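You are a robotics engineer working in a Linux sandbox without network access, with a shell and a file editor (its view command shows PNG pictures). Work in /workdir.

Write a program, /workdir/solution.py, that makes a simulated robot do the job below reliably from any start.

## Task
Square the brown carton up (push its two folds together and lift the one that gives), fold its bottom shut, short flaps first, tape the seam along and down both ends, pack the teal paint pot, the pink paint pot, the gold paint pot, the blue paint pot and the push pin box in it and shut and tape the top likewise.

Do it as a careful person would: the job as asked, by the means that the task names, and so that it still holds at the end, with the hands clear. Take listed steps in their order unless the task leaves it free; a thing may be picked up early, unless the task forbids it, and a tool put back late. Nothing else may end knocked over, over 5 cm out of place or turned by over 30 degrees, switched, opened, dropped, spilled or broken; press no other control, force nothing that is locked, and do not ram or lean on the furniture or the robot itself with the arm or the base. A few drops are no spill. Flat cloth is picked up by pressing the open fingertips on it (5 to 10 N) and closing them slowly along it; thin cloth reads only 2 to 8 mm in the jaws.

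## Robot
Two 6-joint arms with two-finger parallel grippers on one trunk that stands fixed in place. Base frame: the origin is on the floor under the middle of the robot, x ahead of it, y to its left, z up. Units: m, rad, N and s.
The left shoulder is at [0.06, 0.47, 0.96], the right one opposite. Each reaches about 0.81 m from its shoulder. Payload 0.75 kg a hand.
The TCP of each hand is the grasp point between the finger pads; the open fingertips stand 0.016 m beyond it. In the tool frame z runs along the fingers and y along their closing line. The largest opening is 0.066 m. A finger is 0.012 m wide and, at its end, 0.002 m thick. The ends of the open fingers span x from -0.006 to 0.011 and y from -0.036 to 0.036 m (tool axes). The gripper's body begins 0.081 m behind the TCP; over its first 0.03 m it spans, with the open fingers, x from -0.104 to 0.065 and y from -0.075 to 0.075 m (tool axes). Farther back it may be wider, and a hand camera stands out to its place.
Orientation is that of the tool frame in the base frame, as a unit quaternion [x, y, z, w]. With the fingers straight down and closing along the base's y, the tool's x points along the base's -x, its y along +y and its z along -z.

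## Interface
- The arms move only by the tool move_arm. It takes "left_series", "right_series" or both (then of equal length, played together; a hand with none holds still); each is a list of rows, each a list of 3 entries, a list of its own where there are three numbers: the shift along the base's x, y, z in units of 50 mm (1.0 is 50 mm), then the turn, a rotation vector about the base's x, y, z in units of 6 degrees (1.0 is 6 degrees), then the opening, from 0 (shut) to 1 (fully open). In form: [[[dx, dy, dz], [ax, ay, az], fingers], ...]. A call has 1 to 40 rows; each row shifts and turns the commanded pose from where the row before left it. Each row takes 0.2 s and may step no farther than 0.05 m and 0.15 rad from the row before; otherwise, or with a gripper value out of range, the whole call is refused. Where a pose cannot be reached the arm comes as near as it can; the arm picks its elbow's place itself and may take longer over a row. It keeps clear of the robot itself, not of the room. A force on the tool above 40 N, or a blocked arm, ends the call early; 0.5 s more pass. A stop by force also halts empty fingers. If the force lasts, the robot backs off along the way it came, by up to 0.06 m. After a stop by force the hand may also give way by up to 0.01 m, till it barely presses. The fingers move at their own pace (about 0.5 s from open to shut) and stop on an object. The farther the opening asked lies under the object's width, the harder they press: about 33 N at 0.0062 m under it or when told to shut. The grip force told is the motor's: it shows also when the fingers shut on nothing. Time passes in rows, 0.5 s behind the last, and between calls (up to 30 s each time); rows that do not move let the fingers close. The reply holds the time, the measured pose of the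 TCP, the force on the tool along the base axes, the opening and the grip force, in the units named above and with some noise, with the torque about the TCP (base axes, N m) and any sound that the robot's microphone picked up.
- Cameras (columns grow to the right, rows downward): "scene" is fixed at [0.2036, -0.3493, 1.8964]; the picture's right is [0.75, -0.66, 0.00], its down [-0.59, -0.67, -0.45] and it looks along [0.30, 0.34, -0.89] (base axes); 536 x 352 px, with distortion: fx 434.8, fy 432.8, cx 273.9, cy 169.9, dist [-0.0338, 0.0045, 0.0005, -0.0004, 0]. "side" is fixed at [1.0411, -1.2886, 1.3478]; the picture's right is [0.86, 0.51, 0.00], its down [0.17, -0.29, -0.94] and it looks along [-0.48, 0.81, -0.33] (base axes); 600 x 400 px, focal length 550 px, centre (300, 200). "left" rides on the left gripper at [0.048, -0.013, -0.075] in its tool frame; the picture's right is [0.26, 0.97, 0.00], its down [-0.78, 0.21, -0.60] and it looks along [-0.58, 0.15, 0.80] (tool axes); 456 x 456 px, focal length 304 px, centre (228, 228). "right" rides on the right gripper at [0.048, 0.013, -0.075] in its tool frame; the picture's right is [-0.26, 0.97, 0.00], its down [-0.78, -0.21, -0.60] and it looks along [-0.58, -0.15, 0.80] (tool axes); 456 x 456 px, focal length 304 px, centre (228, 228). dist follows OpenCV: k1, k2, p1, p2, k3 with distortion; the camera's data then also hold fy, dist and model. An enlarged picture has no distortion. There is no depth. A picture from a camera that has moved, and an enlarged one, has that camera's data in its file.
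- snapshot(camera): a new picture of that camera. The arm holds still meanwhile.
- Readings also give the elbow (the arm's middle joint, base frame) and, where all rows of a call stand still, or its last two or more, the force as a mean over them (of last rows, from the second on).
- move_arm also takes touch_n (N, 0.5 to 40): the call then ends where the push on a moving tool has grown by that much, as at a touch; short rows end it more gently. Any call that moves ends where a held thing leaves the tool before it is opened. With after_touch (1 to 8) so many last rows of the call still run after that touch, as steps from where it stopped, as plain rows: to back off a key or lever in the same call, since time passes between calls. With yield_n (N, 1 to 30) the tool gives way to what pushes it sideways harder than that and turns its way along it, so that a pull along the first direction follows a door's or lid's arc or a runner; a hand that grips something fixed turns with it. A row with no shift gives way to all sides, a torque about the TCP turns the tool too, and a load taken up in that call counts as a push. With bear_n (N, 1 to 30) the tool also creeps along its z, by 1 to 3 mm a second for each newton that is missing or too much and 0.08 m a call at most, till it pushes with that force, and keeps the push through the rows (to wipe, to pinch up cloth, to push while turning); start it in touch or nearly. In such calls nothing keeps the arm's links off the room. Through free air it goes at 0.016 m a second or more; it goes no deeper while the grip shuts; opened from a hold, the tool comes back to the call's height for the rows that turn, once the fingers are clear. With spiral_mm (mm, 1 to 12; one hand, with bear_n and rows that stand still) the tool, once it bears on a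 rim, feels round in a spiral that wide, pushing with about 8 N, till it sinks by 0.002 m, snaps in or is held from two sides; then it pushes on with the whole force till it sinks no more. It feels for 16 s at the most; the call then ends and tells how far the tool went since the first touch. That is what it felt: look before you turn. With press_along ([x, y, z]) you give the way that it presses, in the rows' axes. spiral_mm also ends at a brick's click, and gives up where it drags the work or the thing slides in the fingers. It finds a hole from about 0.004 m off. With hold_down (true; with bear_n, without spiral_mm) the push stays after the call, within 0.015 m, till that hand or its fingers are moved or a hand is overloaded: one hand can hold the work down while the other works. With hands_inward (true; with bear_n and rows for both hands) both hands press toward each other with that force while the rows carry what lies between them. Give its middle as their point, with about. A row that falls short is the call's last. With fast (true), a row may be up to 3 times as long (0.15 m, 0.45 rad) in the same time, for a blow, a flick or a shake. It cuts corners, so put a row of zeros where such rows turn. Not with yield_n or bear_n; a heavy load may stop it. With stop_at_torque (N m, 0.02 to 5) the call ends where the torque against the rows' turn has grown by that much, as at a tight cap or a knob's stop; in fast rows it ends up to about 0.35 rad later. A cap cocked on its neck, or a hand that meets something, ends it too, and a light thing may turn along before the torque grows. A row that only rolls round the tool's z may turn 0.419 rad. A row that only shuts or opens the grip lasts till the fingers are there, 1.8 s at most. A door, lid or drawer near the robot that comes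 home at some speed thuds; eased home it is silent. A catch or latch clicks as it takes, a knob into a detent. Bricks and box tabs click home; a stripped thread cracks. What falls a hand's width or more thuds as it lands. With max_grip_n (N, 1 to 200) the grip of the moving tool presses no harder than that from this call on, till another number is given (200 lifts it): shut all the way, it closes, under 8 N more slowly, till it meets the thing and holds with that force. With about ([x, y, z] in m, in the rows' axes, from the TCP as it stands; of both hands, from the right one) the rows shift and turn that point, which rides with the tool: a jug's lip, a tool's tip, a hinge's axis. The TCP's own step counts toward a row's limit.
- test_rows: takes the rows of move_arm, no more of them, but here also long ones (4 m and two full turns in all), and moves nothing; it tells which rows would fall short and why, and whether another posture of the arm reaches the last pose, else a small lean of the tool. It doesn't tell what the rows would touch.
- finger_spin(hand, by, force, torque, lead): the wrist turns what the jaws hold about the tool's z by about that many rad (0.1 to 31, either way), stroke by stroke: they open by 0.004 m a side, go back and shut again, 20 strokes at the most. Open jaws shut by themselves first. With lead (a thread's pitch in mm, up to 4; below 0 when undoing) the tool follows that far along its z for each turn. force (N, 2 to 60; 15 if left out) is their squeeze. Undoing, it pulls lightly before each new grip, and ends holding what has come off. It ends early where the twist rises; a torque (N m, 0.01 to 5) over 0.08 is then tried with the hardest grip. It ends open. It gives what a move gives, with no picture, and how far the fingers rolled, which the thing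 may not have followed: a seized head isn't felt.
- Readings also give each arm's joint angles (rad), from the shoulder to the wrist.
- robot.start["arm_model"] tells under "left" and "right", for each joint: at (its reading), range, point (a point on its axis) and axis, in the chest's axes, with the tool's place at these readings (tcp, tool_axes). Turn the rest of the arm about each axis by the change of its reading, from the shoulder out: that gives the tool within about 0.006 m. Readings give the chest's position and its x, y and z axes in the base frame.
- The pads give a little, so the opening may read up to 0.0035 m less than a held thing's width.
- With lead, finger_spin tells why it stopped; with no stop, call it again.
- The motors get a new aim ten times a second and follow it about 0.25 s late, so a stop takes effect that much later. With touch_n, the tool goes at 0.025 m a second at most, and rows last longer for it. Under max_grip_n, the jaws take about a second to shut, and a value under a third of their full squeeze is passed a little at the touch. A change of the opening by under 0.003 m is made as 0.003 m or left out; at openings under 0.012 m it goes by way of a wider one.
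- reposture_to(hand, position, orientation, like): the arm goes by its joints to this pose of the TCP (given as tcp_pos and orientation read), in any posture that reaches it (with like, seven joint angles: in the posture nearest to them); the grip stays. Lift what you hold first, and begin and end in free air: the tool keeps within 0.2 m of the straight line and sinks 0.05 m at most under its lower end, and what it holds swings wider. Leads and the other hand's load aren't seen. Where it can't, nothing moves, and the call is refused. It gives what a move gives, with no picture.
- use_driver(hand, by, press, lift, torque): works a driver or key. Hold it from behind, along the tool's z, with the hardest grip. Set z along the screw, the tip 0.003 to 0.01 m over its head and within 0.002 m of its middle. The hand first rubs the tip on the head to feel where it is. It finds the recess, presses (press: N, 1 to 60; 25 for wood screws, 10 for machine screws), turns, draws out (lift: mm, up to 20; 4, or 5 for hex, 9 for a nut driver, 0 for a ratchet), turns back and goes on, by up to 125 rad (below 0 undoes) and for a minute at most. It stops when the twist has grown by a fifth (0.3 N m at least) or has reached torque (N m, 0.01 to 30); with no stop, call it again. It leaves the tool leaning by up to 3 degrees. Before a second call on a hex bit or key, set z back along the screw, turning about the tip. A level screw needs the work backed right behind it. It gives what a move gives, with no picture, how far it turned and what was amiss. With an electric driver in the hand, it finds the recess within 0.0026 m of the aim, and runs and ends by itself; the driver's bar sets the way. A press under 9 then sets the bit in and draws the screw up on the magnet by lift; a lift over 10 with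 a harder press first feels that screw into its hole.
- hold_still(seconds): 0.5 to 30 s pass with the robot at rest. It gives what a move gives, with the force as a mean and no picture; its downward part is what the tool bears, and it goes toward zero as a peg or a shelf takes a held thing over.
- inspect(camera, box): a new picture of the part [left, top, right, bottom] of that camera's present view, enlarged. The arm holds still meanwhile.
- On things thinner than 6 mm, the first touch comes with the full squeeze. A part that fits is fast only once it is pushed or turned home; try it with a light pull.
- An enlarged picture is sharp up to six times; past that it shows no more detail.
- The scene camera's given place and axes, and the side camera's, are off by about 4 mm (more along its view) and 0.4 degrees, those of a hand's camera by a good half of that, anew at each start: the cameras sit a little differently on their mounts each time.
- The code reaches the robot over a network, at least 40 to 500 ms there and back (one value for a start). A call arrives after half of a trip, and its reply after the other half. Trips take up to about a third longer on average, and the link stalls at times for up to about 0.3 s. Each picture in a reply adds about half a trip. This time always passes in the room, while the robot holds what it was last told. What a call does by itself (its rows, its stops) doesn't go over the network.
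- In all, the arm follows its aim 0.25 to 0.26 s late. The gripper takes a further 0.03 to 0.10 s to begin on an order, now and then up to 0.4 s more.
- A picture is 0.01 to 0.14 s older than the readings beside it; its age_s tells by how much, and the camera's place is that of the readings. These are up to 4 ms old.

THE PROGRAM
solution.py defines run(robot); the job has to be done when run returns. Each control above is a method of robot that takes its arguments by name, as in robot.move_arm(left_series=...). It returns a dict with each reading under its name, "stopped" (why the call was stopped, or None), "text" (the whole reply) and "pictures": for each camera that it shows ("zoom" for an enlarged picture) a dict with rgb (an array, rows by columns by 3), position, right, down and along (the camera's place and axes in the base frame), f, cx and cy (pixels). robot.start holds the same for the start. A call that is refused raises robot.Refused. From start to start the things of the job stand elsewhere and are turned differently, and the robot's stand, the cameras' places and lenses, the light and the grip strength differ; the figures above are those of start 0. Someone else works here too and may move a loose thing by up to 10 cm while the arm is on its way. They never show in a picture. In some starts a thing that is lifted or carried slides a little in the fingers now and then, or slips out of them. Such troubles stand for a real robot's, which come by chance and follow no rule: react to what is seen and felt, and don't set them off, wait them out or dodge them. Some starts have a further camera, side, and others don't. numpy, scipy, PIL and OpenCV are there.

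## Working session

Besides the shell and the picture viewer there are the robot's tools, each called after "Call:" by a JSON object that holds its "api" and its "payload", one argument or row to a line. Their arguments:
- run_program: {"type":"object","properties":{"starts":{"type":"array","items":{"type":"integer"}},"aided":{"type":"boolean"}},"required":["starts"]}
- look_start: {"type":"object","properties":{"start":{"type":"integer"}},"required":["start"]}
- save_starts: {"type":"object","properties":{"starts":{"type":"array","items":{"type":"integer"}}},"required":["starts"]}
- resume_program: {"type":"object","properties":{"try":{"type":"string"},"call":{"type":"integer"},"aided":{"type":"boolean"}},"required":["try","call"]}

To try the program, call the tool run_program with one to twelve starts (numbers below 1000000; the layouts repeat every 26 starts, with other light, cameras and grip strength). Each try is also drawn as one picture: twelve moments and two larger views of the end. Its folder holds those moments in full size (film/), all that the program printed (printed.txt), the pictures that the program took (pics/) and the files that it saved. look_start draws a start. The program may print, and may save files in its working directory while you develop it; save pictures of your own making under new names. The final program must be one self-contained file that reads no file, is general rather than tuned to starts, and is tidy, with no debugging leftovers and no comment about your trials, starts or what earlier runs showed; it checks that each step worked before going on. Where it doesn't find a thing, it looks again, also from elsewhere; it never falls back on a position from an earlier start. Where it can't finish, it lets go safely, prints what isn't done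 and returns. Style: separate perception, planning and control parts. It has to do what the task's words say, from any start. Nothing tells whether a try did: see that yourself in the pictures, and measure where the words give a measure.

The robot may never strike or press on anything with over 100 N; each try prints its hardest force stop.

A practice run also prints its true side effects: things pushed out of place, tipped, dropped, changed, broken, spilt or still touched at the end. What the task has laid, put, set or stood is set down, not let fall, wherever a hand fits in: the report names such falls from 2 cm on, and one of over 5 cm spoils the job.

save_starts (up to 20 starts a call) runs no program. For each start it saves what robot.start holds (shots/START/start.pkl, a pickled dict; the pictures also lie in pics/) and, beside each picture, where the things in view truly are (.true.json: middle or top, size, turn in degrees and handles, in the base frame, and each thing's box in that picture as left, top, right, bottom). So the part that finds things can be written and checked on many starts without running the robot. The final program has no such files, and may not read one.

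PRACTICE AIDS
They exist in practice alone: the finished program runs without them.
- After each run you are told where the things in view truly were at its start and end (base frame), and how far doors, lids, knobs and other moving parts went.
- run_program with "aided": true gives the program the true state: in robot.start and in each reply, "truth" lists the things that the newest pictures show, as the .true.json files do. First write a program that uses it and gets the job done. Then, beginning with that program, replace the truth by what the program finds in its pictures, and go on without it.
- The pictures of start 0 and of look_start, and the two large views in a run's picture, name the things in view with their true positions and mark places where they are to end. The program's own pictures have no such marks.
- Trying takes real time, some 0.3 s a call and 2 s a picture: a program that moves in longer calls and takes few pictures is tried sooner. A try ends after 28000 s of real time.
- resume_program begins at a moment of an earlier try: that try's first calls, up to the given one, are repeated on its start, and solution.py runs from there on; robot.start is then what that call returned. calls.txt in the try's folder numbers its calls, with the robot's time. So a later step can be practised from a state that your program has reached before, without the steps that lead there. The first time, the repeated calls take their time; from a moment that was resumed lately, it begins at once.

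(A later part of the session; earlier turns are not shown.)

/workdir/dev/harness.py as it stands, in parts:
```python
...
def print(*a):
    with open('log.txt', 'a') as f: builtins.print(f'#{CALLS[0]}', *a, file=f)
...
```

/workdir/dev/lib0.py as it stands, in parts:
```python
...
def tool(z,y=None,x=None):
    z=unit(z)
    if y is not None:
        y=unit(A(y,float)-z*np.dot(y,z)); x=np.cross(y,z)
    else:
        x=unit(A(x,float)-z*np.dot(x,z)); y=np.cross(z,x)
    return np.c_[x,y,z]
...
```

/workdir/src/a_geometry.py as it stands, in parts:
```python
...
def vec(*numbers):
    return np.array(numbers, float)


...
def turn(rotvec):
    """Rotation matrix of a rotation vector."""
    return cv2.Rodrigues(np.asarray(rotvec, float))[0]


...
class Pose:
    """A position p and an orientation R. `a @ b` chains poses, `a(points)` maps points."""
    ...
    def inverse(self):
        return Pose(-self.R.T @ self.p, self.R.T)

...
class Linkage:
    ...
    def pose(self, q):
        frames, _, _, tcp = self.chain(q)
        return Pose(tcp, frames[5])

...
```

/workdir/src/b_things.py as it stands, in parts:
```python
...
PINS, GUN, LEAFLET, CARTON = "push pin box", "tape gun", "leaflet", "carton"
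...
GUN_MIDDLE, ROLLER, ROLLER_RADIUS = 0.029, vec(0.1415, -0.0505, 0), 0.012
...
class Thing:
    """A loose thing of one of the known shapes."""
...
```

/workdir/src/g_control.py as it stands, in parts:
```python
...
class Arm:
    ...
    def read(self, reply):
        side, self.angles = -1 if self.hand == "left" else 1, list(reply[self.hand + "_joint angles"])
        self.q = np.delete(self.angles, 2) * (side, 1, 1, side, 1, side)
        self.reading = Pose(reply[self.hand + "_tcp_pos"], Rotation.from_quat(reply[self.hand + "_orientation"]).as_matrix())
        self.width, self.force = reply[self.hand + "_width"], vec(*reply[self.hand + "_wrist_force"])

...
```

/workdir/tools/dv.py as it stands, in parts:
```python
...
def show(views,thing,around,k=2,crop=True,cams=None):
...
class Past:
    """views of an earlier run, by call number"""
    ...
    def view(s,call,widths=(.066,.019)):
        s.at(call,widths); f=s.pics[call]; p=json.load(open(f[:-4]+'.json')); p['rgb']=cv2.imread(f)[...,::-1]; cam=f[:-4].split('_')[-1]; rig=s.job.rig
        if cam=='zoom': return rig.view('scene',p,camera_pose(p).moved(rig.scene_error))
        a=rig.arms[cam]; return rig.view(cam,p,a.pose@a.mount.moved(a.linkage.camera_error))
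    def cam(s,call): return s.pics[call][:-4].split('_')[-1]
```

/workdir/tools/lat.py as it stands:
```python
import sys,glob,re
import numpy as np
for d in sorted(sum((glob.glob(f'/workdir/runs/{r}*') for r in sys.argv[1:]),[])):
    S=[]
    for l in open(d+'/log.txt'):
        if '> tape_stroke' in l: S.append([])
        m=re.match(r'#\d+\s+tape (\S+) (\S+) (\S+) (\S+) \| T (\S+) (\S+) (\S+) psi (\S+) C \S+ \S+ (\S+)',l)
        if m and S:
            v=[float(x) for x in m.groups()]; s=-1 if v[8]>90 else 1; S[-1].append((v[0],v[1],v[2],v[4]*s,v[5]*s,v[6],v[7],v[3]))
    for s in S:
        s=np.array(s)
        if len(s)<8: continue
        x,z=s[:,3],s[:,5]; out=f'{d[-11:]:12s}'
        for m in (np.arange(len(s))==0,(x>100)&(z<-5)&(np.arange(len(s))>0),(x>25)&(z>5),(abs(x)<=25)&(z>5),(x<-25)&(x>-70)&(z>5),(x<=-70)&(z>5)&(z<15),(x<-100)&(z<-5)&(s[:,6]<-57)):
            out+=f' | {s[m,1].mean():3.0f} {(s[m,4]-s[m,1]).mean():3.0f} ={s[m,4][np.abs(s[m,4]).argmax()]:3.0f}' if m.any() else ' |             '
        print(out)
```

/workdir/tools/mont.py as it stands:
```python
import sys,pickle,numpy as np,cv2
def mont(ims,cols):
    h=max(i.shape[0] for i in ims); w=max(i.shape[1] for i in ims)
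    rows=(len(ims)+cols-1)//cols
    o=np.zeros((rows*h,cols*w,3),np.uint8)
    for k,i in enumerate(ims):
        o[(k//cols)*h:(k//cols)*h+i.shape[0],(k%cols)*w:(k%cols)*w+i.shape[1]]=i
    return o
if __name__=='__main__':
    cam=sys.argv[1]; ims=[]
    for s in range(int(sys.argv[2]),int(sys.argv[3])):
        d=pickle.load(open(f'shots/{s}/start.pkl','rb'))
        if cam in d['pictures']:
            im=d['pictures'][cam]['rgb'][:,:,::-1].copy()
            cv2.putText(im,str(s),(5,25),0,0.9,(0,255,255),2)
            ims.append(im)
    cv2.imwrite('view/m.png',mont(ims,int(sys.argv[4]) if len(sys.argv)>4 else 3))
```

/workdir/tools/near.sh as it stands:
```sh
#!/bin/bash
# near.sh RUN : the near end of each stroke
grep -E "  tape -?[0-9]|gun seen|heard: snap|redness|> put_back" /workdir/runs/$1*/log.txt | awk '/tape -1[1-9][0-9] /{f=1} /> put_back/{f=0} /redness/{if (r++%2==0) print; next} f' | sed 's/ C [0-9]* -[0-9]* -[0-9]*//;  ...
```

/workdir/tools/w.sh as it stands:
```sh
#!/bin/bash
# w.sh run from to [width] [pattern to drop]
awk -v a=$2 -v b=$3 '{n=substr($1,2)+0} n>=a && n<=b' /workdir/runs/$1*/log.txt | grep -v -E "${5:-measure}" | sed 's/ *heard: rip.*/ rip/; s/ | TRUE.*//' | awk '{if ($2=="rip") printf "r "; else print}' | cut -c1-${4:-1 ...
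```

```bash
cd /workdir; tools/near.sh 150_start84 40; grep -E "redness|tape_holds" runs/150_start84/log.txt; python3 tools/lat.py 150_
```

```text
#418 tape -110 1 19 19 | T -101 13 25 psi -70 sw 3.3/0.1
#419 rot 4.8 -32.1 1.4 E rot 5.1 -31.8 0.7 fit 106 143
#420 tape -124 2 16 19 | T -125 5 9 psi -65 sw 0.6/-0.0
#421 rot 5.0 -32.4 1.7 E rot 5.5 -31.8 0.8 fit 102 144
#422 tape -134 2 -10 19 | T -133 5 -16 psi -65 sw 0.6/-0.0
#423 rot 5.2 -32.4 1.1 E rot 5.9 -31.4 1.5 fit 106 146
#424 tape -116 -1 -11 20 | T -121 -9 -26 psi -63 sw -4.1/-1.1
#425 rot -2.4 -24.5 6.5 E rot -3.0 -24.2 0.2 fit 75 124
#426 tape -137 2 -9 21 | T -145 -0 -36 psi -60 sw -9.0/-7.8
#427 tape -115 -2 -14 21 | T -123 -3 -39 psi -61 sw -9.9/-8.8
#428 rot -5.7 -21.9 7.9 E rot -5.5 -21.2 8.2 fit 83 120
#429 tape -117 -1 -47 21 | T -123 0 -50 psi -60 sw -9.8/-10.2
#430 rot -5.5 -21.6 8.6 E rot -5.6 -20.7 9.5 fit 90 121
#431 tape -133 3 -45 21 | T -138 3 -47 psi -59 sw -9.0/-9.6
#432 heard: snap 
#449 redness 1.9 1.9 1.9 1.9 1.9 1.9 1.9 1.9 2.0 2.0 2.3 2.3 2.3 2.2 2.2 2.2
#449    redness 1.9 1.9 1.9 1.9 1.9 1.9 1.9 1.9 2.0 2.0 2.3 2.3 2.3 2.2 2.2 2.2
#451    redness 1.9 1.9 1.9 1.9 1.9 1.9 1.9 1.9 1.9 1.9 1.9 1.9 1.9 1.9 1.9 1.9
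#451 tape_holds left True
150_start84  |   1   3 =  4 |   2   2 =  8 |   2   4 = 11 |   0   2 =  2 |   1   1 =  2 |   1   1 =  5 |   0  -1 = -9
```

```bash
cd /workdir; tools/w.sh 149_start92 310 421 190 | sed 's/gun seen None | hold/SEEN/; s/   */ /g; s/ C [0-9]* -[0-9]* / /' | cut -c1-125
```

```text
#312 gun taken 19.2 | hold -53.4 -18.3 -15.9 rot 4.8 -41.9 -1.5 EST -55.8 -18.4 -20.5 rot 2.3 -42.3 -0.4
#312 > tape_stroke 
#318 SEEN -59.1 -16.0 -24.7 rot 5.1 -41.0 -1.6 EST -57.0 -18.5 -23.0 rot 7.6 -40.9 -2.0 fit 88 143
#327 tape 130 1 -67 19 | T 134 4 -67 psi -1 -32 sw 0.1/0.0 grip 18/15
#329 tape 129 -0 -67 19 | T 133 1 -67 psi -0 -32 sw -0.8/-0.3 grip 16/14
#331 tape 106 2 -62 20 | T 123 1 -64 psi -2 -32 sw -1.2/-0.3 grip 19/17
r #333 tape 116 1 -43 20 | T 123 -3 -44 psi -2 -32 sw -1.7/-0.2 grip 18/16
r #335 tape 121 -0 -30 20 | T 123 -1 -31 psi -1 -32 sw -1.0/0.0 grip 16/14
r #337 tape 120 1 -12 20 | T 122 1 -13 psi -1 -32 sw -0.1/0.3 grip 15/14
#339 tape 121 -1 -4 20 | T 122 1 -5 psi -1 -32 sw 0.0/0.2 grip 15/13
#341 tape 134 1 2 20 | T 133 4 1 psi -1 -32 sw 0.7/0.6 grip 15/13
#343 tape 134 -1 -1 20 | T 135 1 -1 psi -1 -32 sw 0.1/0.2 grip 15/13
#345 tape 124 -0 10 19 | T 127 3 9 psi -1 -32 sw 0.0/-0.2 grip 16/14
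#347 tape 113 3 17 19 | T 116 5 16 psi -1 -32 sw 0.1/0.1 grip 19/16
#349 tape 101 2 16 19 | T 106 5 15 psi -2 -32 sw -0.1/0.0 grip 19/16
#351 tape 94 3 17 19 | T 96 5 16 psi -2 -32 sw -0.0/0.1 grip 19/16
#353 tape 84 3 17 19 | T 88 5 17 psi -2 -32 sw 0.0/0.0 grip 19/16
r #355 tape 88 6 12 19 | T 86 2 12 psi -1 -32 sw -0.7/0.7 grip 19/17
r #357 tape 67 1 11 19 | T 68 -0 12 psi -2 -32 sw -0.7/0.1 grip 16/14
r #359 tape 52 1 12 19 | T 54 5 12 psi -3 -32 sw -0.2/0.1 grip 17/15
#366 SEEN -59.7 -16.3 -23.4 rot 5.0 -39.4 -4.4 EST -59.1 -21.2 -22.4 rot 6.2 -39.7 -3.1 fit 121 156
#373 tape 51 2 23 19 | T 55 1 23 psi -4 -32 sw 0.1/0.7 grip 15/13
#375 tape 52 1 23 19 | T 55 1 24 psi -4 -32 sw 0.1/0.6 grip 15/13
#377 tape 54 3 10 19 | T 53 1 12 psi -2 -32 sw -1.0/0.4 grip 18/16
r #379 tape 34 1 12 19 | T 39 -1 12 psi -4 -32 sw -0.9/0.2 grip 17/15
r #381 tape 17 1 11 19 | T 21 2 11 psi -4 -32 sw -0.1/0.1 grip 17/15
r #383 tape 2 0 13 19 | T 7 2 12 psi -5 -32 sw -0.1/0.1 grip 16/14
r #385 tape -13 1 12 19 | T -9 3 11 psi -6 -32 sw -0.3/0.0 grip 17/15
r #387 tape -28 0 11 19 | T -25 2 12 psi -6 -32 sw -0.2/-0.1 grip 16/14
r #389 tape -44 -0 12 19 | T -41 2 12 psi -7 -32 sw -0.1/0.0 grip 16/14
r #391 tape -60 0 12 19 | T -56 1 12 psi -7 -32 sw 0.1/0.1 grip 16/14
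r #393 tape -77 -0 12 19 | T -73 1 12 psi -8 -32 sw -0.1/0.1 grip 15/13
#395 tape -94 -1 12 19 | T -91 1 12 psi -8 -32 sw -0.1/-0.0 grip 15/13
r #397 tape -96 1 12 19 | T -91 2 12 psi -9 -32 sw -0.3/0.2 grip 16/14
#399 tape -94 0 20 19 | T -89 2 19 psi -10 -32 sw -0.2/0.1 grip 16/14
#401 tape -95 1 21 19 | T -90 2 20 psi -10 -32 sw 0.0/0.3 grip 16/14
#403 tape -101 2 20 19 | T -102 11 17 psi -21 -32 sw 2.2/0.5 grip 15/14
#405 tape -105 1 20 19 | T -100 6 19 psi -37 -32 sw 1.3/0.4 grip 15/14
#407 tape -106 2 20 19 | T -97 11 21 psi -52 -32 sw 2.2/0.4 grip 15/14
#409 tape -109 1 20 19 | T -100 12 23 psi -66 -32 sw 2.3/0.2 grip 16/14
#410 SEEN -59.0 -19.7 -22.2 rot 5.7 -38.8 0.2 EST -60.0 -21.8 -18.9 rot 6.9 -37.5 1.3 fit 32 46
#411 tape -121 3 18 19 | T -115 5 21 psi -67 -32 sw 1.7/0.6 grip 12/14
#412 SEEN -59.7 -19.5 -22.7 rot 5.7 -38.7 0.6 EST -61.6 -21.9 -21.1 rot 15.5 -31.9 3.2 fit 47 71
#413 tape -130 1 -9 19 | T -116 29 4 psi -67 -32 sw 1.4/-5.5 grip 37/37
#414 SEEN -58.8 -19.3 -22.9 rot 6.3 -38.8 0.5 EST -61.4 -22.0 -19.9 rot 13.8 -33.2 3.9 fit 47 69
#415 tape -101 3 -4 19 | T -86 24 12 psi -69 -32 sw -0.1/-5.5 grip 37/38
#416 SEEN -61.4 -19.4 -22.2 rot 6.1 -38.5 0.4 EST -61.2 -21.9 -21.3 rot 13.5 -33.4 2.0 fit 47 74
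#417 tape -101 2 -11 19 | T -60 22 11 psi -74 -32 sw -0.2/-5.1 grip 36/36
#418 SEEN -60.2 -17.8 -23.5 rot 6.0 -38.7 -4.0 EST -41.6 -12.3 -22.3 rot 13.1 -33.7 0.9 fit 32 64
#419 tape -102 3 -13 19 | T -39 22 11 psi -76 -32 sw 0.0/-4.6 grip 35/35
#420 SEEN -59.9 -16.8 -23.4 rot 5.3 -38.8 -5.8 EST -20.9 -3.3 -23.3 rot 13.1 -33.7 0.9 fit 27 64
#420 trouble with taping the seam: the carton gives way under the roller
#420 > back_off 
```

```bash
cd /workdir; cat > /tmp/v.py <<'E'
exec(open('/workdir/tools/dv.py').read())
import re
def holdof(v): return Pose(vec(*v[:3])/1e3, turn(np.radians(v[3:]))@np.diag([1.,-1,-1])).inverse()
ims=[]
for run,tag,calls in (('149_start92','bottom',(410,412)),('149_start84','bottom',(420,)),('149_start80','top',eval(sys.argv[1]))):
    P=Past(run,tag)
    for c in calls:
        l=[l for l in P.log if l.startswith(f'#{c} gun seen')][0]
        m=re.match(r'#(\d+) gun seen None \| hold (.*) rot (.*) EST (.*) rot (.*) fit',l)
        v=P.view(c); tool=P.job.right.pose; row=[]
        for k in (2,4):
            h=holdof([float(x) for x in (m.group(k)+' '+m.group(k+1)).split()])
            row.append(cv2.resize(show([v],Thing(GUN,tool@h),[],k=2,crop=False)[0][150:-150,150:-150],(380,380)))
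        ims.append(np.vstack(row)); print(run,c,v.pose.p,v.size)
cv2.imwrite('/workdir/view/m.png',np.hstack(ims))
E
grep -E "gun seen|tape -1[1-9]" runs/149_start80/log.txt | awk -F'[# ]' '$2>975 && $2<1005' | sed 's/gun seen None | hold/SEEN/; s/   */ /g; s/ C [0-9]* -[0-9]* / /' | cut -c1-125
```

```text
#992 SEEN -67.6 -16.3 -22.5 rot 5.1 -35.4 1.3 EST -60.7 -27.8 -19.8 rot 6.9 -35.0 7.6 fit 72 91
#993 tape -120 3 18 19 | T 109 -2 25 psi -73 151 sw 0.9/0.7 grip -13/15
#994 SEEN -67.6 -16.9 -22.6 rot 5.4 -35.6 1.2 EST -61.3 -27.9 -20.6 rot 7.0 -35.2 7.5 fit 63 93
#995 tape -132 3 -9 19 | T 122 -2 -3 psi -72 151 sw 0.9/0.9 grip -13/14
#996 SEEN -67.1 -16.0 -22.6 rot 5.7 -35.6 1.4 EST -60.8 -27.9 -20.8 rot 7.6 -35.2 8.5 fit 59 88
#997 tape -126 5 -4 19 | T 115 8 5 psi -73 151 sw -2.2/1.9 grip -11/12
#998 SEEN -67.8 -17.1 -22.6 rot 1.7 -31.5 2.0 EST -61.3 -28.1 -19.3 rot 3.0 -30.4 9.5 fit 66 85
#999 tape -131 1 -8 19 | T 126 2 1 psi -73 151 sw -4.2/-3.7 grip -22/25
#1000 tape -120 5 -5 19 | T 116 3 4 psi -73 151 sw -5.5/-3.3 grip -24/27
#1001 SEEN -67.8 -16.7 -22.9 rot -2.1 -28.8 3.0 EST -62.3 -29.1 -21.0 rot 1.9 -27.3 15.6 fit 64 86
#1002 tape -120 5 -25 18 | T 117 4 4 psi -74 151 sw -7.9/-4.9 grip -30/31
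#1003 SEEN -68.1 -17.3 -22.0 rot -3.8 -26.4 2.3 EST -78.4 -38.1 -18.1 rot 1.9 -27.3 15.6 fit 35 83
#1004 tape -123 6 -30 18 | T 117 5 4 psi -76 151 sw -7.9/-4.8 grip -30/31
```

```bash
cd /workdir; python3 /tmp/v.py "(994,)"
```

```text
149_start92 410 [0.233 0.236 1.759] [536. 351.]
149_start92 412 [0.233 0.236 1.759] [536. 351.]
149_start84 420 [ 0.209 -0.239  1.909] [536. 351.]
149_start80 994 [0.109 0.085 2.056] [536. 351.]
```

View /workdir/view/m.png

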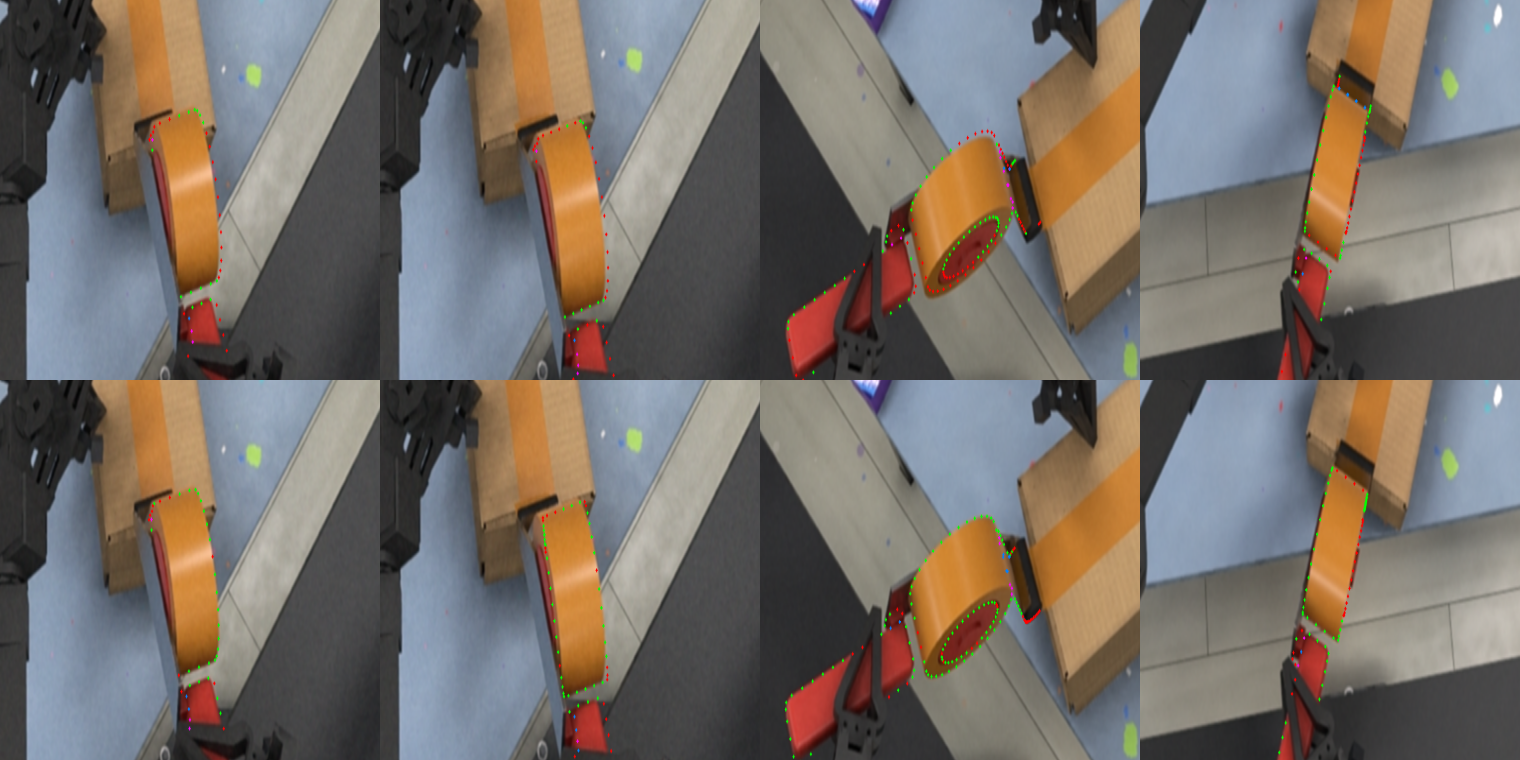

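```bash
cd /workdir; cat > /tmp/v.py <<'E'
exec(open('/workdir/tools/dv.py').read())
import re
ims=[]
for run,tag in (('149_start92','bottom'),('149_start84','bottom'),('149_start80','top'),('149_start87','top')):
    P=Past(run,tag); c0=int(glob.glob(P.d+f'/cp_{tag}_*')[0].split('_')[-1][:-4])
    T=[int(l.split()[0][1:]) for l in P.log if re.match(r'#\d+\s+tape ',l) and int(l.split()[0][1:])>c0]
    gap=[b for a,b in zip(T,T[1:]) if b-a>6][0]
    row=[]
    for t in (T[0],gap):
        c=max(k for k in P.pics if k<t and P.cam(k)=='left'); row.append(cv2.resize(cv2.imread(P.pics[c]),(380,380)))
    ims.append(np.vstack(row))
cv2.imwrite('/workdir/view/m.png',np.hstack(ims))
E
python3 /tmp/v.py
```

```text
(no output)
```

View /workdir/view/m.png

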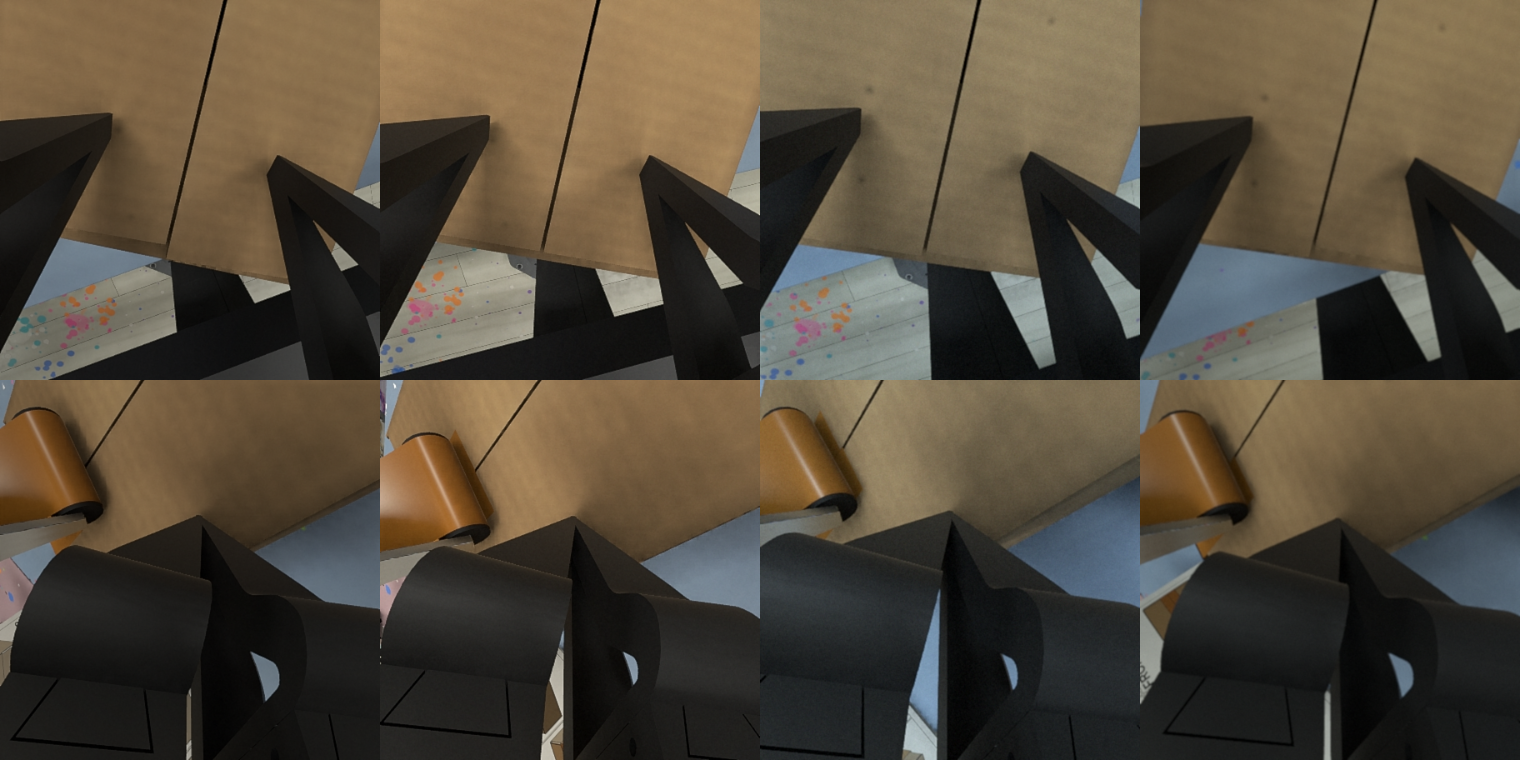

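```bash
cd /workdir; cat > /tmp/n4.py <<'E'
exec(open('/workdir/tools/dv.py').read())
import re
np.set_printoptions(precision=1,suppress=True,linewidth=200)
def holdof(v): return Pose(vec(*v[:3])/1e3, turn(np.radians(v[3:]))@np.diag([1.,-1,-1])).inverse()
A=[]
for d in sorted(sum((glob.glob(f'/workdir/runs/{r}*') for r in sys.argv[1:]),[])):
    S=[]
    for l in open(d+'/log.txt'):
        if '> tape_stroke' in l: S.append(dict(p=[],seen=[]))
        if not S: continue
        m=re.match(r'#(\d+)\s+tape (\S+) (\S+) (\S+) (\S+) \| T (\S+) (\S+) (\S+) psi (\S+) C \S+ \S+ (\S+)',l)
        if m:
            v=[float(x) for x in m.groups()]; s=-1 if v[9]>90 else 1; S[-1]['p'].append((v[0],v[1],v[2],v[3],v[5]*s,v[6]*s,v[7],v[8]))
        m=re.match(r'#(\d+) gun seen None \| hold (.*) rot (.*) EST (.*) rot (.*) fit',l)
        if m: S[-1]['seen'].append((int(m.group(1)),*[[float(x) for x in (m.group(k)+' '+m.group(k+1)).split()] for k in (2,4)]))
    for s in S:
        if len(s['seen'])<5: continue
        p=np.array(s['p']); k=[i for i,r in enumerate(p) if r[1]<-100 and r[3]<2 and r[7]<-50][0]
        sn={c:(t,e) for c,t,e in s['seen']}; t,e=sn[int(p[k,0])+1]; first=s['seen'][2][0]
        j=[i for i,r in enumerate(p) if r[0]==first-1][0]
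        err=lambda i:p[i,4:7]-p[i,1:4]
        print(d[-11:],'true',np.array(t),'roller',holdof(t)(ROLLER)*1e3,'| err own',err(j),'scene',err(k))
        A.append([*t,*holdof(t)(ROLLER)*1e3,*err(j),*err(k)])
A=np.array(A); print(A.mean(0)); print(A.std(0))
E
python3 /tmp/n4.py 149_ | cut -c5-170
```

```text
start78 true [-61.7 -21.6 -20.    6.  -33.9  -1. ] roller [181.1  29.4  94.1] | err own [4. 9. 0.] scene [-5.  6. -4.]
start78 true [-59.7 -20.9 -19.7   6.5 -36.5  -2.7] roller [175.5  25.2 101.5] | err own [4. 8. 6.] scene [-5.  3. -1.]
start79 true [-59.2 -22.4 -22.3   5.1 -36.7  -0.5] roller [175.2  30.   99.8] | err own [8. 1. 3.] scene [ 0.  2. -2.]
start79 true [-59.8 -21.3 -22.4   5.8 -36.6  -0.2] roller [176.   32.5  99.2] | err own [ 4.  9. -4.] scene [ -5.   5. -12.]
start80 true [-62.9 -16.2 -22.7   4.6 -38.    1.7] roller [174.9  43.6 104.7] | err own [ 2.  1. -2.] scene [12. -1. 11.]
start80 true [-67.1 -16.  -22.6   5.7 -35.6   1.4] roller [183.   43.4  99.2] | err own [4. 7. 4.] scene [10. -1.  6.]
start80 true [-66.4 -16.1 -21.8   5.1 -30.3   0.7] roller [190.9  39.7  82.9] | err own [2. 1. 7.] scene [11.  1.  9.]
start80 true [-64.2 -16.3 -22.8   5.3 -35.3   1.7] roller [181.   43.7  96.6] | err own [ -7. -12. -15.] scene [9. 0. 3.]
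start81 true [-54.  -17.3 -22.3   5.5 -31.4   1.1] roller [178.7  39.7  79.4] | err own [8. 6. 5.] scene [7. 3. 3.]
start81 true [-54.3 -17.8 -22.4   4.7 -30.7   1.5] roller [179.6  40.1  77.7] | err own [3. 8. 1.] scene [ 7.  2. 10.]
start81 true [-53.1 -17.9 -23.6   5.4 -32.1   1.5] roller [177.4  40.3  80. ] | err own [ 0.  7. -1.] scene [4. 4. 6.]
start82 true [-62.  -18.2 -23.1   4.9 -36.2   1.4] roller [177.9  40.5  98.4] | err own [ 4. 11.  2.] scene [ 0.  3. -2.]
start82 true [-63.2 -17.1 -22.8   5.5 -37.    1.3] roller [177.5  41.8 101.4] | err own [2. 3. 1.] scene [ 0.  1. -1.]
start83 true [-57.  -17.3 -25.5   5.7 -31.6   0.7] roller [182.9  38.3  78.9] | err own [4. 2. 2.] scene [ 5. -2.  4.]
start83 true [-55.3 -19.3 -25.1   5.3 -35.9   1.7] roller [174.1  40.1  91.7] | err own [3. 3. 0.] scene [0. 3. 1.]
start84 true [-62.8 -22.4 -20.5   5.5 -34.    1.6] roller [180.8  37.3  94.1] | err own [ 7. 14.  8.] scene [ 0.  3. -2.]
start84 true [-62.4 -22.3 -19.8   5.4 -35.9   1.4] roller [176.9  37.  100.5] | err own [6. 9. 2.] scene [ 0.  4. -2.]
start84 true [-63.2 -22.2 -19.4   4.8 -30.9   1.6] roller [185.4  36.7  85.7] | err own [10. 12.  7.] scene [-1.  1. -5.]
start85 true [-65.8 -18.  -18.4   6.  -36.4  -0.8] roller [179.2  34.4 105.2] | err own [ 0. -1.  0.] scene [ 2. -1. -3.]
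start85 true [-62.5 -18.8 -18.6   5.6 -35.3  -0.4] roller [178.4  34.4  99.8] | err own [-3. -1.  0.] scene [5. 2. 3.]
start87 true [-62.3 -20.1 -21.4   5.2 -35.7  -0.2] roller [178.9  33.3  98.9] | err own [4. 5. 2.] scene [9. 3. 1.]
start87 true [-62.1 -19.7 -23.3   5.6 -38.    0.3] roller [175.6  35.9 104. ] | err own [-2. 10.  4.] scene [-1.  2. -5.]
start87 true [-64.8 -19.9 -23.4   5.  -34.8   1.1] roller [183.   37.7  95.6] | err own [-4. 26.  3.] scene [-13.   8. -22.]
start89 true [-62.4 -17.5 -25.7   5.8 -31.6   2.4] roller [186.6  44.3  80.9] | err own [  3.  -8. -20.] scene [ -2.   4. -12.]
start89 true [-55.6 -18.2 -23.7   4.9 -34.7   2. ] roller [175.2  41.9  89.4] | err own [-1.  5. -4.] scene [-1.  1. -1.]
start91 true [-57.  -13.4 -23.6   5.4 -34.9  -0.4] roller [177.6  39.   91. ] | err own [6. 4. 5.] scene [ 8.  3. -5.]
start91 true [-55.2 -13.7 -23.6   5.3 -35.7  -0.7] roller [174.9  37.8  92.6] | err own [1. 4. 1.] scene [ 9. -3.  5.]
start92 true [-58.8 -19.3 -22.9   6.3 -38.8   0.5] roller [171.3  37.5 104.2] | err own [ 9. 11.  3.] scene [14. 28. 13.]
start92 true [-60.1 -19.3 -18.4   0.3 -39.4  -1.3] roller [168.1  27.1 113.8] | err own [ 5. -4. -2.] scene [15. 19. 17.]
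.5 -18.6 -22.1   5.2 -35.    0.6 178.5  37.3  94.5   3.    5.2   0.6   3.2   3.6   0.4]
 2.4 2.  1.  2.5 1.2 4.6 4.8 9.2 3.9 7.  5.8 6.5 6.  7.9]
```

```bash
cd /workdir; cat src/c_vision.py; sed -n 14,100p src/b_things.py
```

```text
# ======================================================================================
# Perception: pictures, and fitting models to their edges
# ======================================================================================

TABLE_RGB = vec(0.505, 0.563, 0.636)
DARK = 0.13                         # darker pixels tell nothing
COLOURS = {  # hue, how far it may stray, least and most saturation, least brightness
    "card": (33, 14, 0.24, 0.85, 0.10), "tape": (29, 12, 0.53, 1.0, 0.15), "red": (2, 12, 0.40, 1.0, 0.18),
    "hub": (3, 12, 0.42, 1.0, 0.18), "teal": (183, 16, 0.45, 1.0, 0.25), "pink": (330, 20, 0.33, 1.0, 0.30),
    "gold": (47, 13, 0.50, 1.0, 0.35), "blue": (214, 14, 0.47, 1.0, 0.25), "purple": (275, 38, 0.14, 1.0, 0.12),
    "table": (213, 25, 0.11, 0.42, 0.15), "print": (35, 30, 0.0, 0.9, 0.15), "paper": (0, 200, -1, 0.11, 0.3)}


def likeness(rgb, colour):
    """How much pixels (RGB, 0 to 1) look like a named colour, from 0 to 1."""
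    hue, stray, palest, deepest, darkest = COLOURS[colour]
    hsv = cv2.cvtColor(np.float32(rgb).reshape(-1, 1, 3), cv2.COLOR_RGB2HSV).reshape(rgb.shape)
    off = np.abs((hsv[..., 0] - hue + 180) % 360 - 180)
    margins = ((stray - off) / 6, (hsv[..., 1] - palest) / 0.08, (deepest - hsv[..., 1]) / 0.08 + (deepest == 1),
               (hsv[..., 2] - darkest) / 0.05)
    like = np.clip(np.minimum.reduce(margins) + 0.5, 0, 1)
    return np.maximum(like, likeness(rgb, "paper")) if colour == "print" else like


class View:
    """A picture with its camera (x right, y down, z ahead), and the balls of the robot that hide parts of it.

    `wobble` tells how far the camera may be turned from the pose that is given.
    """

    def __init__(self, picture, pose, hiding=(np.zeros((0, 3)), np.zeros(0)), gain=1.0, wobble=0.0):
        self.rgb = cv2.GaussianBlur(np.float32(picture["rgb"] / 255 * gain), (0, 0), 0.8)
        self.pose, self.hiding, self.wobble = pose, hiding, wobble
        self.focal, self.centre = picture["f"], vec(picture["cx"], picture["cy"]) - 0.5
        self.size = vec(*self.rgb.shape[1::-1])

    def project(self, points, pose=None):
        """Pixel places and depths."""
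        local = (pose or self.pose).inverse()(points)
        return self.centre + self.focal * local[..., :2] / np.maximum(local[..., 2:], 1e-4), local[..., 2]

    def rays(self, pixels, pose=None):
        flat = (np.asarray(pixels, float) - self.centre) / self.focal
        return np.concatenate([flat, np.ones_like(flat[..., :1])], -1) @ (pose or self.pose).R.T

    def at_height(self, pixels, z):
        rays = self.rays(pixels)
        return self.pose.p + rays * (z - self.pose.p[2]) / rays[..., 2:]

    def colours_at(self, pixels):
        grid = np.float32(pixels).reshape(-1, pixels.shape[-2], 2)
        return cv2.remap(self.rgb, grid, None, cv2.INTER_LINEAR).reshape(pixels.shape[:-1] + (3,))

    def shows(self, points, pose=None, border=3):
        """Which points lie in the picture and are not hidden by the robot."""
        pixels, depth = self.project(points, pose)
        seen = (depth > 0.02) & np.all((pixels > border) & (pixels < self.size - 1 - border), -1)
        way, balls = self.rays(pixels) * depth[..., None], self.hiding[0] - self.pose.p
        length = np.linalg.norm(way, axis=-1, keepdims=True)
        along = (way / length) @ balls.T
        aside = (balls ** 2).sum(-1) - along ** 2
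        return seen & ~np.any((along > 0) & (along < length) & (aside < self.hiding[1] ** 2), -1)


def prism_edges(corners):
    """The edges of a prism of half height 1 over a polygon: their ends and the normals of the faces beside them."""
    following = np.roll(corners, -1, 0)
    sides = np.c_[following[:, 1] - corners[:, 1], corners[:, 0] - following[:, 0], np.zeros(len(corners))]
    edges = []
    for a, b, side, before in zip(corners, following, sides, np.roll(sides, 1, 0)):
        edges += [((*a, z), (*b, z), side, UP * z) for z in (-1, 1)] + [((*a, -1), (*a, 1), side, before)]
    return np.array(edges, float).transpose(1, 0, 2)


CUBOID_EDGES = prism_edges(np.array([(1, 1), (-1, 1), (-1, -1), (1, -1)]))
DRUM_EDGES = prism_edges(np.array([(math.cos(a), math.sin(a)) for a in np.arange(32) * np.pi / 16]))


class Outline:
    """Points on the visible outlines of coloured boxes, each with the way out of its box in the picture."""

    def __init__(self, view, camera, boxes, spacing=9.0):
        found = [self.of_box(view, camera, box, spacing) + (i,) for i, box in enumerate(boxes.list) if box.colour]
        local, along = (np.vstack([f[k] for f in found]) for k in (0, 1))
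        index = np.concatenate([np.full(len(f[0]), f[2]) for f in found])
        points = np.einsum("nij,nj->ni", boxes.R[index], local) + boxes.p[index]
        outward = np.cross(along, points - camera.p)
        outward *= np.sign(np.einsum("ni,ni->n", outward, points - boxes.p[index]))[:, None]
        normal = (outward @ camera.R)[:, :2]
        normal /= np.linalg.norm(normal, axis=1, keepdims=True) + 1e-12
        pixels, depth = view.project(points, camera)
        hidden = boxes.pierced(camera.p, points)
        hidden[np.arange(len(index)), index] = np.inf
        keep = view.shows(points, camera) & ((1 - hidden.min(1)) * depth < 0.001)
        beyond = boxes.pierced(camera.p, camera.p + view.rays(pixels + 2.5 * normal, camera) * depth[:, None])
        behind, step = beyond.argmin(1), (beyond.min(1) - 1) * depth
        colours = np.array([box.colour or "" for box in boxes.list])
        inner = np.isfinite(step) & (colours[behind] == colours[index])
        faces = np.einsum("bij,bj->bi", boxes.R, np.eye(3)[boxes.half.argmin(1)])
        flush = np.abs(np.einsum("ni,ni->n", faces[behind], faces[index])) > 0.9
        keep &= ~(inner & flush & (step < 0.012))
        keep &= view.colours_at(pixels + 3 * normal).max(-1) > DARK
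        self.local, self.index, self.normal, self.inner = local[keep], index[keep], normal[keep], inner[keep]
        self.pixels, self.depth, self.colour = pixels[keep], depth[keep], colours[index[keep]]

    @staticmethod
    def of_box(view, camera, box, spacing):
        a, b, one, other = DRUM_EDGES if box.drum else CUBOID_EDGES
        eye = box.pose.inverse()(camera.p) / box.half
        rim = (((eye - a) * one).sum(1) > 0) != (((eye - a) * other).sum(1) > 0)
        a, b = a[rim] * box.half, b[rim] * box.half
        step = max(spacing * np.linalg.norm(box.pose.p - camera.p) / view.focal, 0.003)
        counts = np.maximum(np.round(np.linalg.norm(b - a, axis=1) / step).astype(int), int(box.drum))
        edge = np.repeat(np.arange(len(a)), counts)
        share = (np.arange(len(edge)) - np.repeat(np.cumsum(counts) - counts, counts) + 0.5) / counts[edge]
        return a[edge] + (b - a)[edge] * share[:, None], (b - a)[edge] @ box.pose.R.T

    def points(self, boxes):
        return np.einsum("nij,nj->ni", boxes.R[self.index], self.local) + boxes.p[self.index]

    def search(self, view, reach):
        """The likeliest edge within `reach` pixels of each point: how far outward it lies, and how clear it is."""
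        offsets = np.arange(-math.ceil(reach.max()) - 4, math.ceil(reach.max()) + 5)
        along = self.normal[:, ::-1] * (-1, 1)
        line = self.pixels[:, None] + offsets[:, None] * self.normal[:, None]
        profile = sum(view.colours_at(line + k * along[:, None]) for k in (-2, 0, 2)) / 3
        like = np.zeros(profile.shape[:2])
        for colour in set(self.colour):
            like[self.colour == colour] = likeness(profile[self.colour == colour], colour)
        change = np.linalg.norm(profile[:, 2:] - profile[:, :-2], axis=-1)[:, 2:-2]
        inside, outside = like[:, :-6], like[:, 6:]
        brightness = profile.max(-1)
        fits = np.where(self.inner[:, None], inside * outside, inside * (1 - outside) * (brightness[:, 6:] > DARK))
        clear = fits * np.minimum(change / (0.25 * brightness[:, 3:-3] + 0.02), 1 + change)
        offsets = offsets[3:-3]
        inside_picture = np.all((line[:, 3:-3] > 3) & (line[:, 3:-3] < view.size - 4), -1)
        peak = (change[:, 1:-1] >= change[:, :-2]) & (change[:, 1:-1] > change[:, 2:]) & inside_picture[:, 1:-1]
        near = np.exp(-(offsets[1:-1] / reach[:, None]) ** 2) * (np.abs(offsets[1:-1]) <= reach[:, None])
        score = peak * clear[:, 1:-1] * near
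        rows, best = np.arange(len(score)), score.argmax(1) + 1
        low, top, high = (change[rows, best + k] for k in (-1, 0, 1))
        shift = np.clip(0.5 * (high - low) / (2 * top - low - high + 1e-9), -0.5, 0.5)
        return offsets[best] + shift, np.minimum(clear[rows, best], 1) * (score.max(1) > 0.05)


class Fit:
    """The numbers of a model that make its outline lie on the edges in some views.

    `model(x)` gives the boxes and the pose of each view's camera; `spread` tells how far each number may be off.
    """

    def __init__(self, views, model, guess, spread, rounds=7):
        guess, spread = np.array(guess, float), np.array(spread, float)
        self.x, doubt = guess.copy(), np.diag(spread ** 2)
        for _ in range(rounds):
            slopes, offsets, clear, widths, grain, inner = self.measure(views, model, spread, doubt)
            self.seen = len(offsets)
            step = np.zeros(len(guess))
            for narrowing in (1.0, 0.6, 0.35, 0.2, 0.12, 0.0):
                scale = np.maximum(widths * narrowing, 0.8 * grain)
                weight = clear * np.where(inner, 0.3, 1) / (1 + ((offsets - slopes @ step) / scale) ** 2) ** 2 / scale ** 2
                self.knowledge = slopes.T @ (slopes * weight[:, None]) / 6
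                step = np.linalg.solve(self.knowledge + np.diag(spread ** -2.0),
                                       slopes.T @ (weight * offsets) / 6 + (guess - self.x) / spread ** 2)
            self.x += step
            self.doubt = np.linalg.inv(self.knowledge + np.diag(spread ** -2.0))
            doubt = doubt * 0.3 + self.doubt
        close = (np.abs(offsets - slopes @ step) < 2 * grain) & (clear > 0.15)
        self.matched = int(close.sum())
        self.merit = self.matched - 0.4 * (self.seen - self.matched)
        self.share = float(close[~inner].sum() / max((~inner).sum(), 1))

    def measure(self, views, model, spread, doubt):
        boxes, cameras = model(self.x)
        nudged = [model(self.x + nudge) for nudge in np.diag(spread * 1e-3)]
        columns = [(np.zeros((0, len(spread))), *np.zeros((4, 0)), np.zeros(0, bool))]
        for k, view in enumerate(views):
            outline = Outline(view, cameras[k], boxes)
            if not len(outline.index):
                continue
            moved = np.array([view.project(outline.points(b), c[k])[0] - outline.pixels for b, c in nudged])
            slopes = np.einsum("pni,ni->np", moved, outline.normal) / (spread * 1e-3)
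            grain = np.clip(0.001 * view.focal / outline.depth, 1, 8)
            widths = np.clip(np.sqrt(np.einsum("np,pq,nq->n", slopes, doubt, slopes)), 1.5 * grain, 35)
            columns.append((slopes, *outline.search(view, 2 * widths + 1), widths, grain, outline.inner))
        return (np.concatenate(column) for column in zip(*columns))
BOTTOM, TOP = 1, -1

POTS = ("teal paint pot", "pink paint pot", "gold paint pot", "blue paint pot")
PINS, GUN, LEAFLET, CARTON = "push pin box", "tape gun", "leaflet", "carton"
ITEMS = POTS + (PINS,)
GUN_MIDDLE, ROLLER, ROLLER_RADIUS = 0.029, vec(0.1415, -0.0505, 0), 0.012
LEAN = Pose(R=turn_about(1, 0.49))


def drum(x, y, radius, low, high, colour=None):
    return Box.between(None, Pose(), (x - radius, y - radius, low), (x + radius, y + radius, high), colour, True)


def cuboid(low, high, colour=None, frame=Pose()):
    return Box.between(None, frame, low, high, colour)


SHAPES = {name: [drum(0, 0, 0.0255, 0.027, 0.0395, name.split()[0]), drum(0, 0, 0.024, 0, 0.027)] for name in POTS}
SHAPES[PINS] = [cuboid((-0.025, -0.0375, 0), (0.025, 0.0375, 0.034), "purple")]
SHAPES[GUN] = [cuboid((-0.1515, -0.030, -0.016), (-0.0226, -0.008, 0.016), "red"), cuboid((-0.04, -0.028, -0.025), (-0.023, -0.01, -0.016), "red"),
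               drum(0.0373, 0.0102, 0.0525, -0.024, 0.024, "tape"), drum(0.0373, 0.0102, 0.034, 0.0238, 0.0252, "hub"),
               cuboid((0.02, -0.0003, -0.024), (0.102, 0.0003, 0.024), "tape", Pose.on_level(0.0839, 0.0344, 0, rad(-62.5))),
               drum(*ROLLER[:2], ROLLER_RADIUS, -0.024, 0.024, "tape"), cuboid((0.134, -0.05, -0.025), (0.152, -0.037, 0.0255)),
               cuboid((-0.04, -0.042, -GUN_MIDDLE), (0.14, 0.005, -0.025))]
GUN_MARKS = {"red": np.array(list(itertools.product(np.linspace(-0.148, -0.026, 10), (-0.028, -0.01), (-0.014, 0.014)))),
             "tape": np.array([heading(angle) * 0.05 + (0.0373, 0.0102, z) for angle in degrees(0, 360, 20) for z in (-0.022, 0.022)])}
SHAPES[LEAFLET] = [cuboid((0, -0.21, 0), (0.002, 0.21, 0.1), "print", LEAN),
                   cuboid((0, -0.21, 0.1), (0.002, 0.21, 0.304), None, LEAN),
                   cuboid((0.004, -0.21, 0), (0.06, 0.21, 0.25), None, LEAN), cuboid((0.1, -0.21, 0), (0.193, 0.21, 0.17))]


def fits_in(name, opening):
    """Whether a gripper's opening is that at which it holds a thing."""
    return 0.016 < opening < 0.028 if name == GUN else 0.042 < opening < 0.056


class Thing:
    """A loose thing of one of the known shapes."""

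    def __init__(self, name, pose):
        self.name, self.pose = name, pose

    def changed(self, pose):
        return Thing(self.name, pose)

    def slid(self, x, y, angle):
        return self.changed(self.pose.moved(vec(x, y, 0, 0, 0, angle)))

    def is_near(self, pose, distance, angle):
        gap = self.pose.gap_to(pose)
        return np.linalg.norm(gap[:2]) < distance and abs(gap[5]) < angle

    def slips(self, shift, angle):
        """The ways, as rows of six numbers, in which its pose may be off if it has slid and turned on the table."""
        return np.diag([shift, shift, 0, 0, 0, angle])[[0, 1] if self.name in POTS else [0, 1, 5]]

    def slips_in(self, tool, shift, swivel, rock=0.03):
        """The like for a thing between the fingers, which swivels about their closing line and rocks across it."""
        shifts = [np.r_[axis * by, 0, 0, 0] for axis, by in zip(tool.R.T, (shift, shift / 2, shift))]
        return np.array(shifts + [np.r_[np.cross(axis, self.pose.p - tool.p), axis] * by for axis, by in zip(tool.R.T, (rock, swivel, rock))])

    def boxes(self):
        return [Box(self.name, self.pose @ part.pose, part.half, part.colour, part.drum) for part in SHAPES[self.name]]


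class Carton(Thing):
    """Four walls and eight flaps. Its frame lies in its middle, x along the long walls, z from top to bottom.

    `corner` is the angle between the front and the left wall; a flap's angle is 0 in line with its wall
    and a right angle when shut. Flaps are named (wall, end), the end being BOTTOM or TOP.
    """

    def __init__(self, pose, corner, flaps=None):
        super().__init__(CARTON, pose)
        self.corner = corner
        self.flaps = dict(flaps or {(wall, end): 0.0 for wall in WALLS for end in (-1, 1)})

    def changed(self, pose=None, corner=None, flaps=None):
        """Lying, it keeps its front wall on the table when its corner changes."""
        pose, corner = pose or self.pose, self.corner if corner is None else corner
        if abs(pose.R[2, 2]) < 0.5:
            pose = pose @ Pose((heading(corner) - heading(self.corner)) * HALF_WIDTH)
        return Carton(pose, corner, {**self.flaps, **(flaps or {})})

    @property
    def upper_end(self):
        return BOTTOM if self.pose.R[2, 2] > 0 else TOP
```

```bash
cd /workdir; grep -E "gun seen|  tape " runs/149_start89/log.txt | awk -F'[# ]' '$2>428 && $2<452' | sed 's/gun seen None | hold/SEEN/; s/   */ /g; s/ C [0-9]* -[0-9]* / /' | cut -c1-105; cat > /tmp/v.py <<'E'
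exec(open('/workdir/tools/dv.py').read())
import re
ims=[]
for run,tag in (('149_start89','bottom'),('149_start92','bottom')):
    P=Past(run,tag); c0=int(glob.glob(P.d+f'/cp_{tag}_*')[0].split('_')[-1][:-4])
    c=[int(l.split()[0][1:]) for l in P.log if 'gun seen' in l][2]
    ks=[k for k in P.pics if k<c and P.cam(k)=='right'][-5:]; print(ks)
    ims.append(np.hstack([cv2.resize(cv2.imread(P.pics[k]),(300,300)) for k in ks]))
cv2.imwrite('/workdir/view/m.png',np.vstack(ims))
E
python3 /tmp/v.py
```

```text
#429 tape -70 1 12 18 | T -79 4 12 psi -7 -30 sw 0.1/-0.1 grip 14/15
#431 tape -87 0 11 18 | T -96 1 11 psi -8 -30 sw -0.4/-0.1 grip 14/14
#433 tape -110 -2 -0 18 | T -121 -0 -0 psi -6 -30 sw -1.8/-1.4 grip 17/17
#435 tape -105 4 18 18 | T -114 5 5 psi -7 -30 sw -1.0/-0.1 grip 18/18
#437 tape -104 4 20 18 | T -112 3 6 psi -8 -30 sw -0.9/0.2 grip 17/17
#439 tape -106 3 21 18 | T -113 1 5 psi -21 -30 sw -0.9/0.5 grip 15/15
#441 tape -109 3 23 18 | T -114 2 5 psi -35 -30 sw -0.9/0.8 grip 15/14
#443 tape -115 5 22 18 | T -116 0 3 psi -49 -30 sw -1.4/1.3 grip 16/15
#445 tape -118 4 24 18 | T -115 -4 4 psi -63 -30 sw -2.3/1.2 grip 15/14
#446 SEEN -62.0 -18.4 -25.5 rot 5.4 -31.7 1.7 EST -51.5 -26.8 -25.2 rot 4.5 -31.7 -1.9 fit 63 121
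#447 tape -128 2 13 18 | T -127 5 -10 psi -62 -30 sw 0.4/0.3 grip 19/16
#448 SEEN -63.2 -17.1 -26.2 rot 5.7 -31.7 1.8 EST -59.4 -27.6 -27.3 rot 5.3 -31.6 1.2 fit 90 125
#449 tape -134 2 -11 18 | T -136 6 -23 psi -61 -30 sw 0.3/0.2 grip 20/15
#450 SEEN -62.4 -17.5 -25.7 rot 5.8 -31.6 2.4 EST -60.9 -28.2 -26.9 rot 6.1 -31.5 3.0 fit 91 125
#451 tape -120 2 -15 18 | T -120 5 -22 psi -62 -30 sw -0.4/-0.2 grip 21/17
[436, 438, 440, 442, 444]
[400, 402, 404, 406, 408]
```

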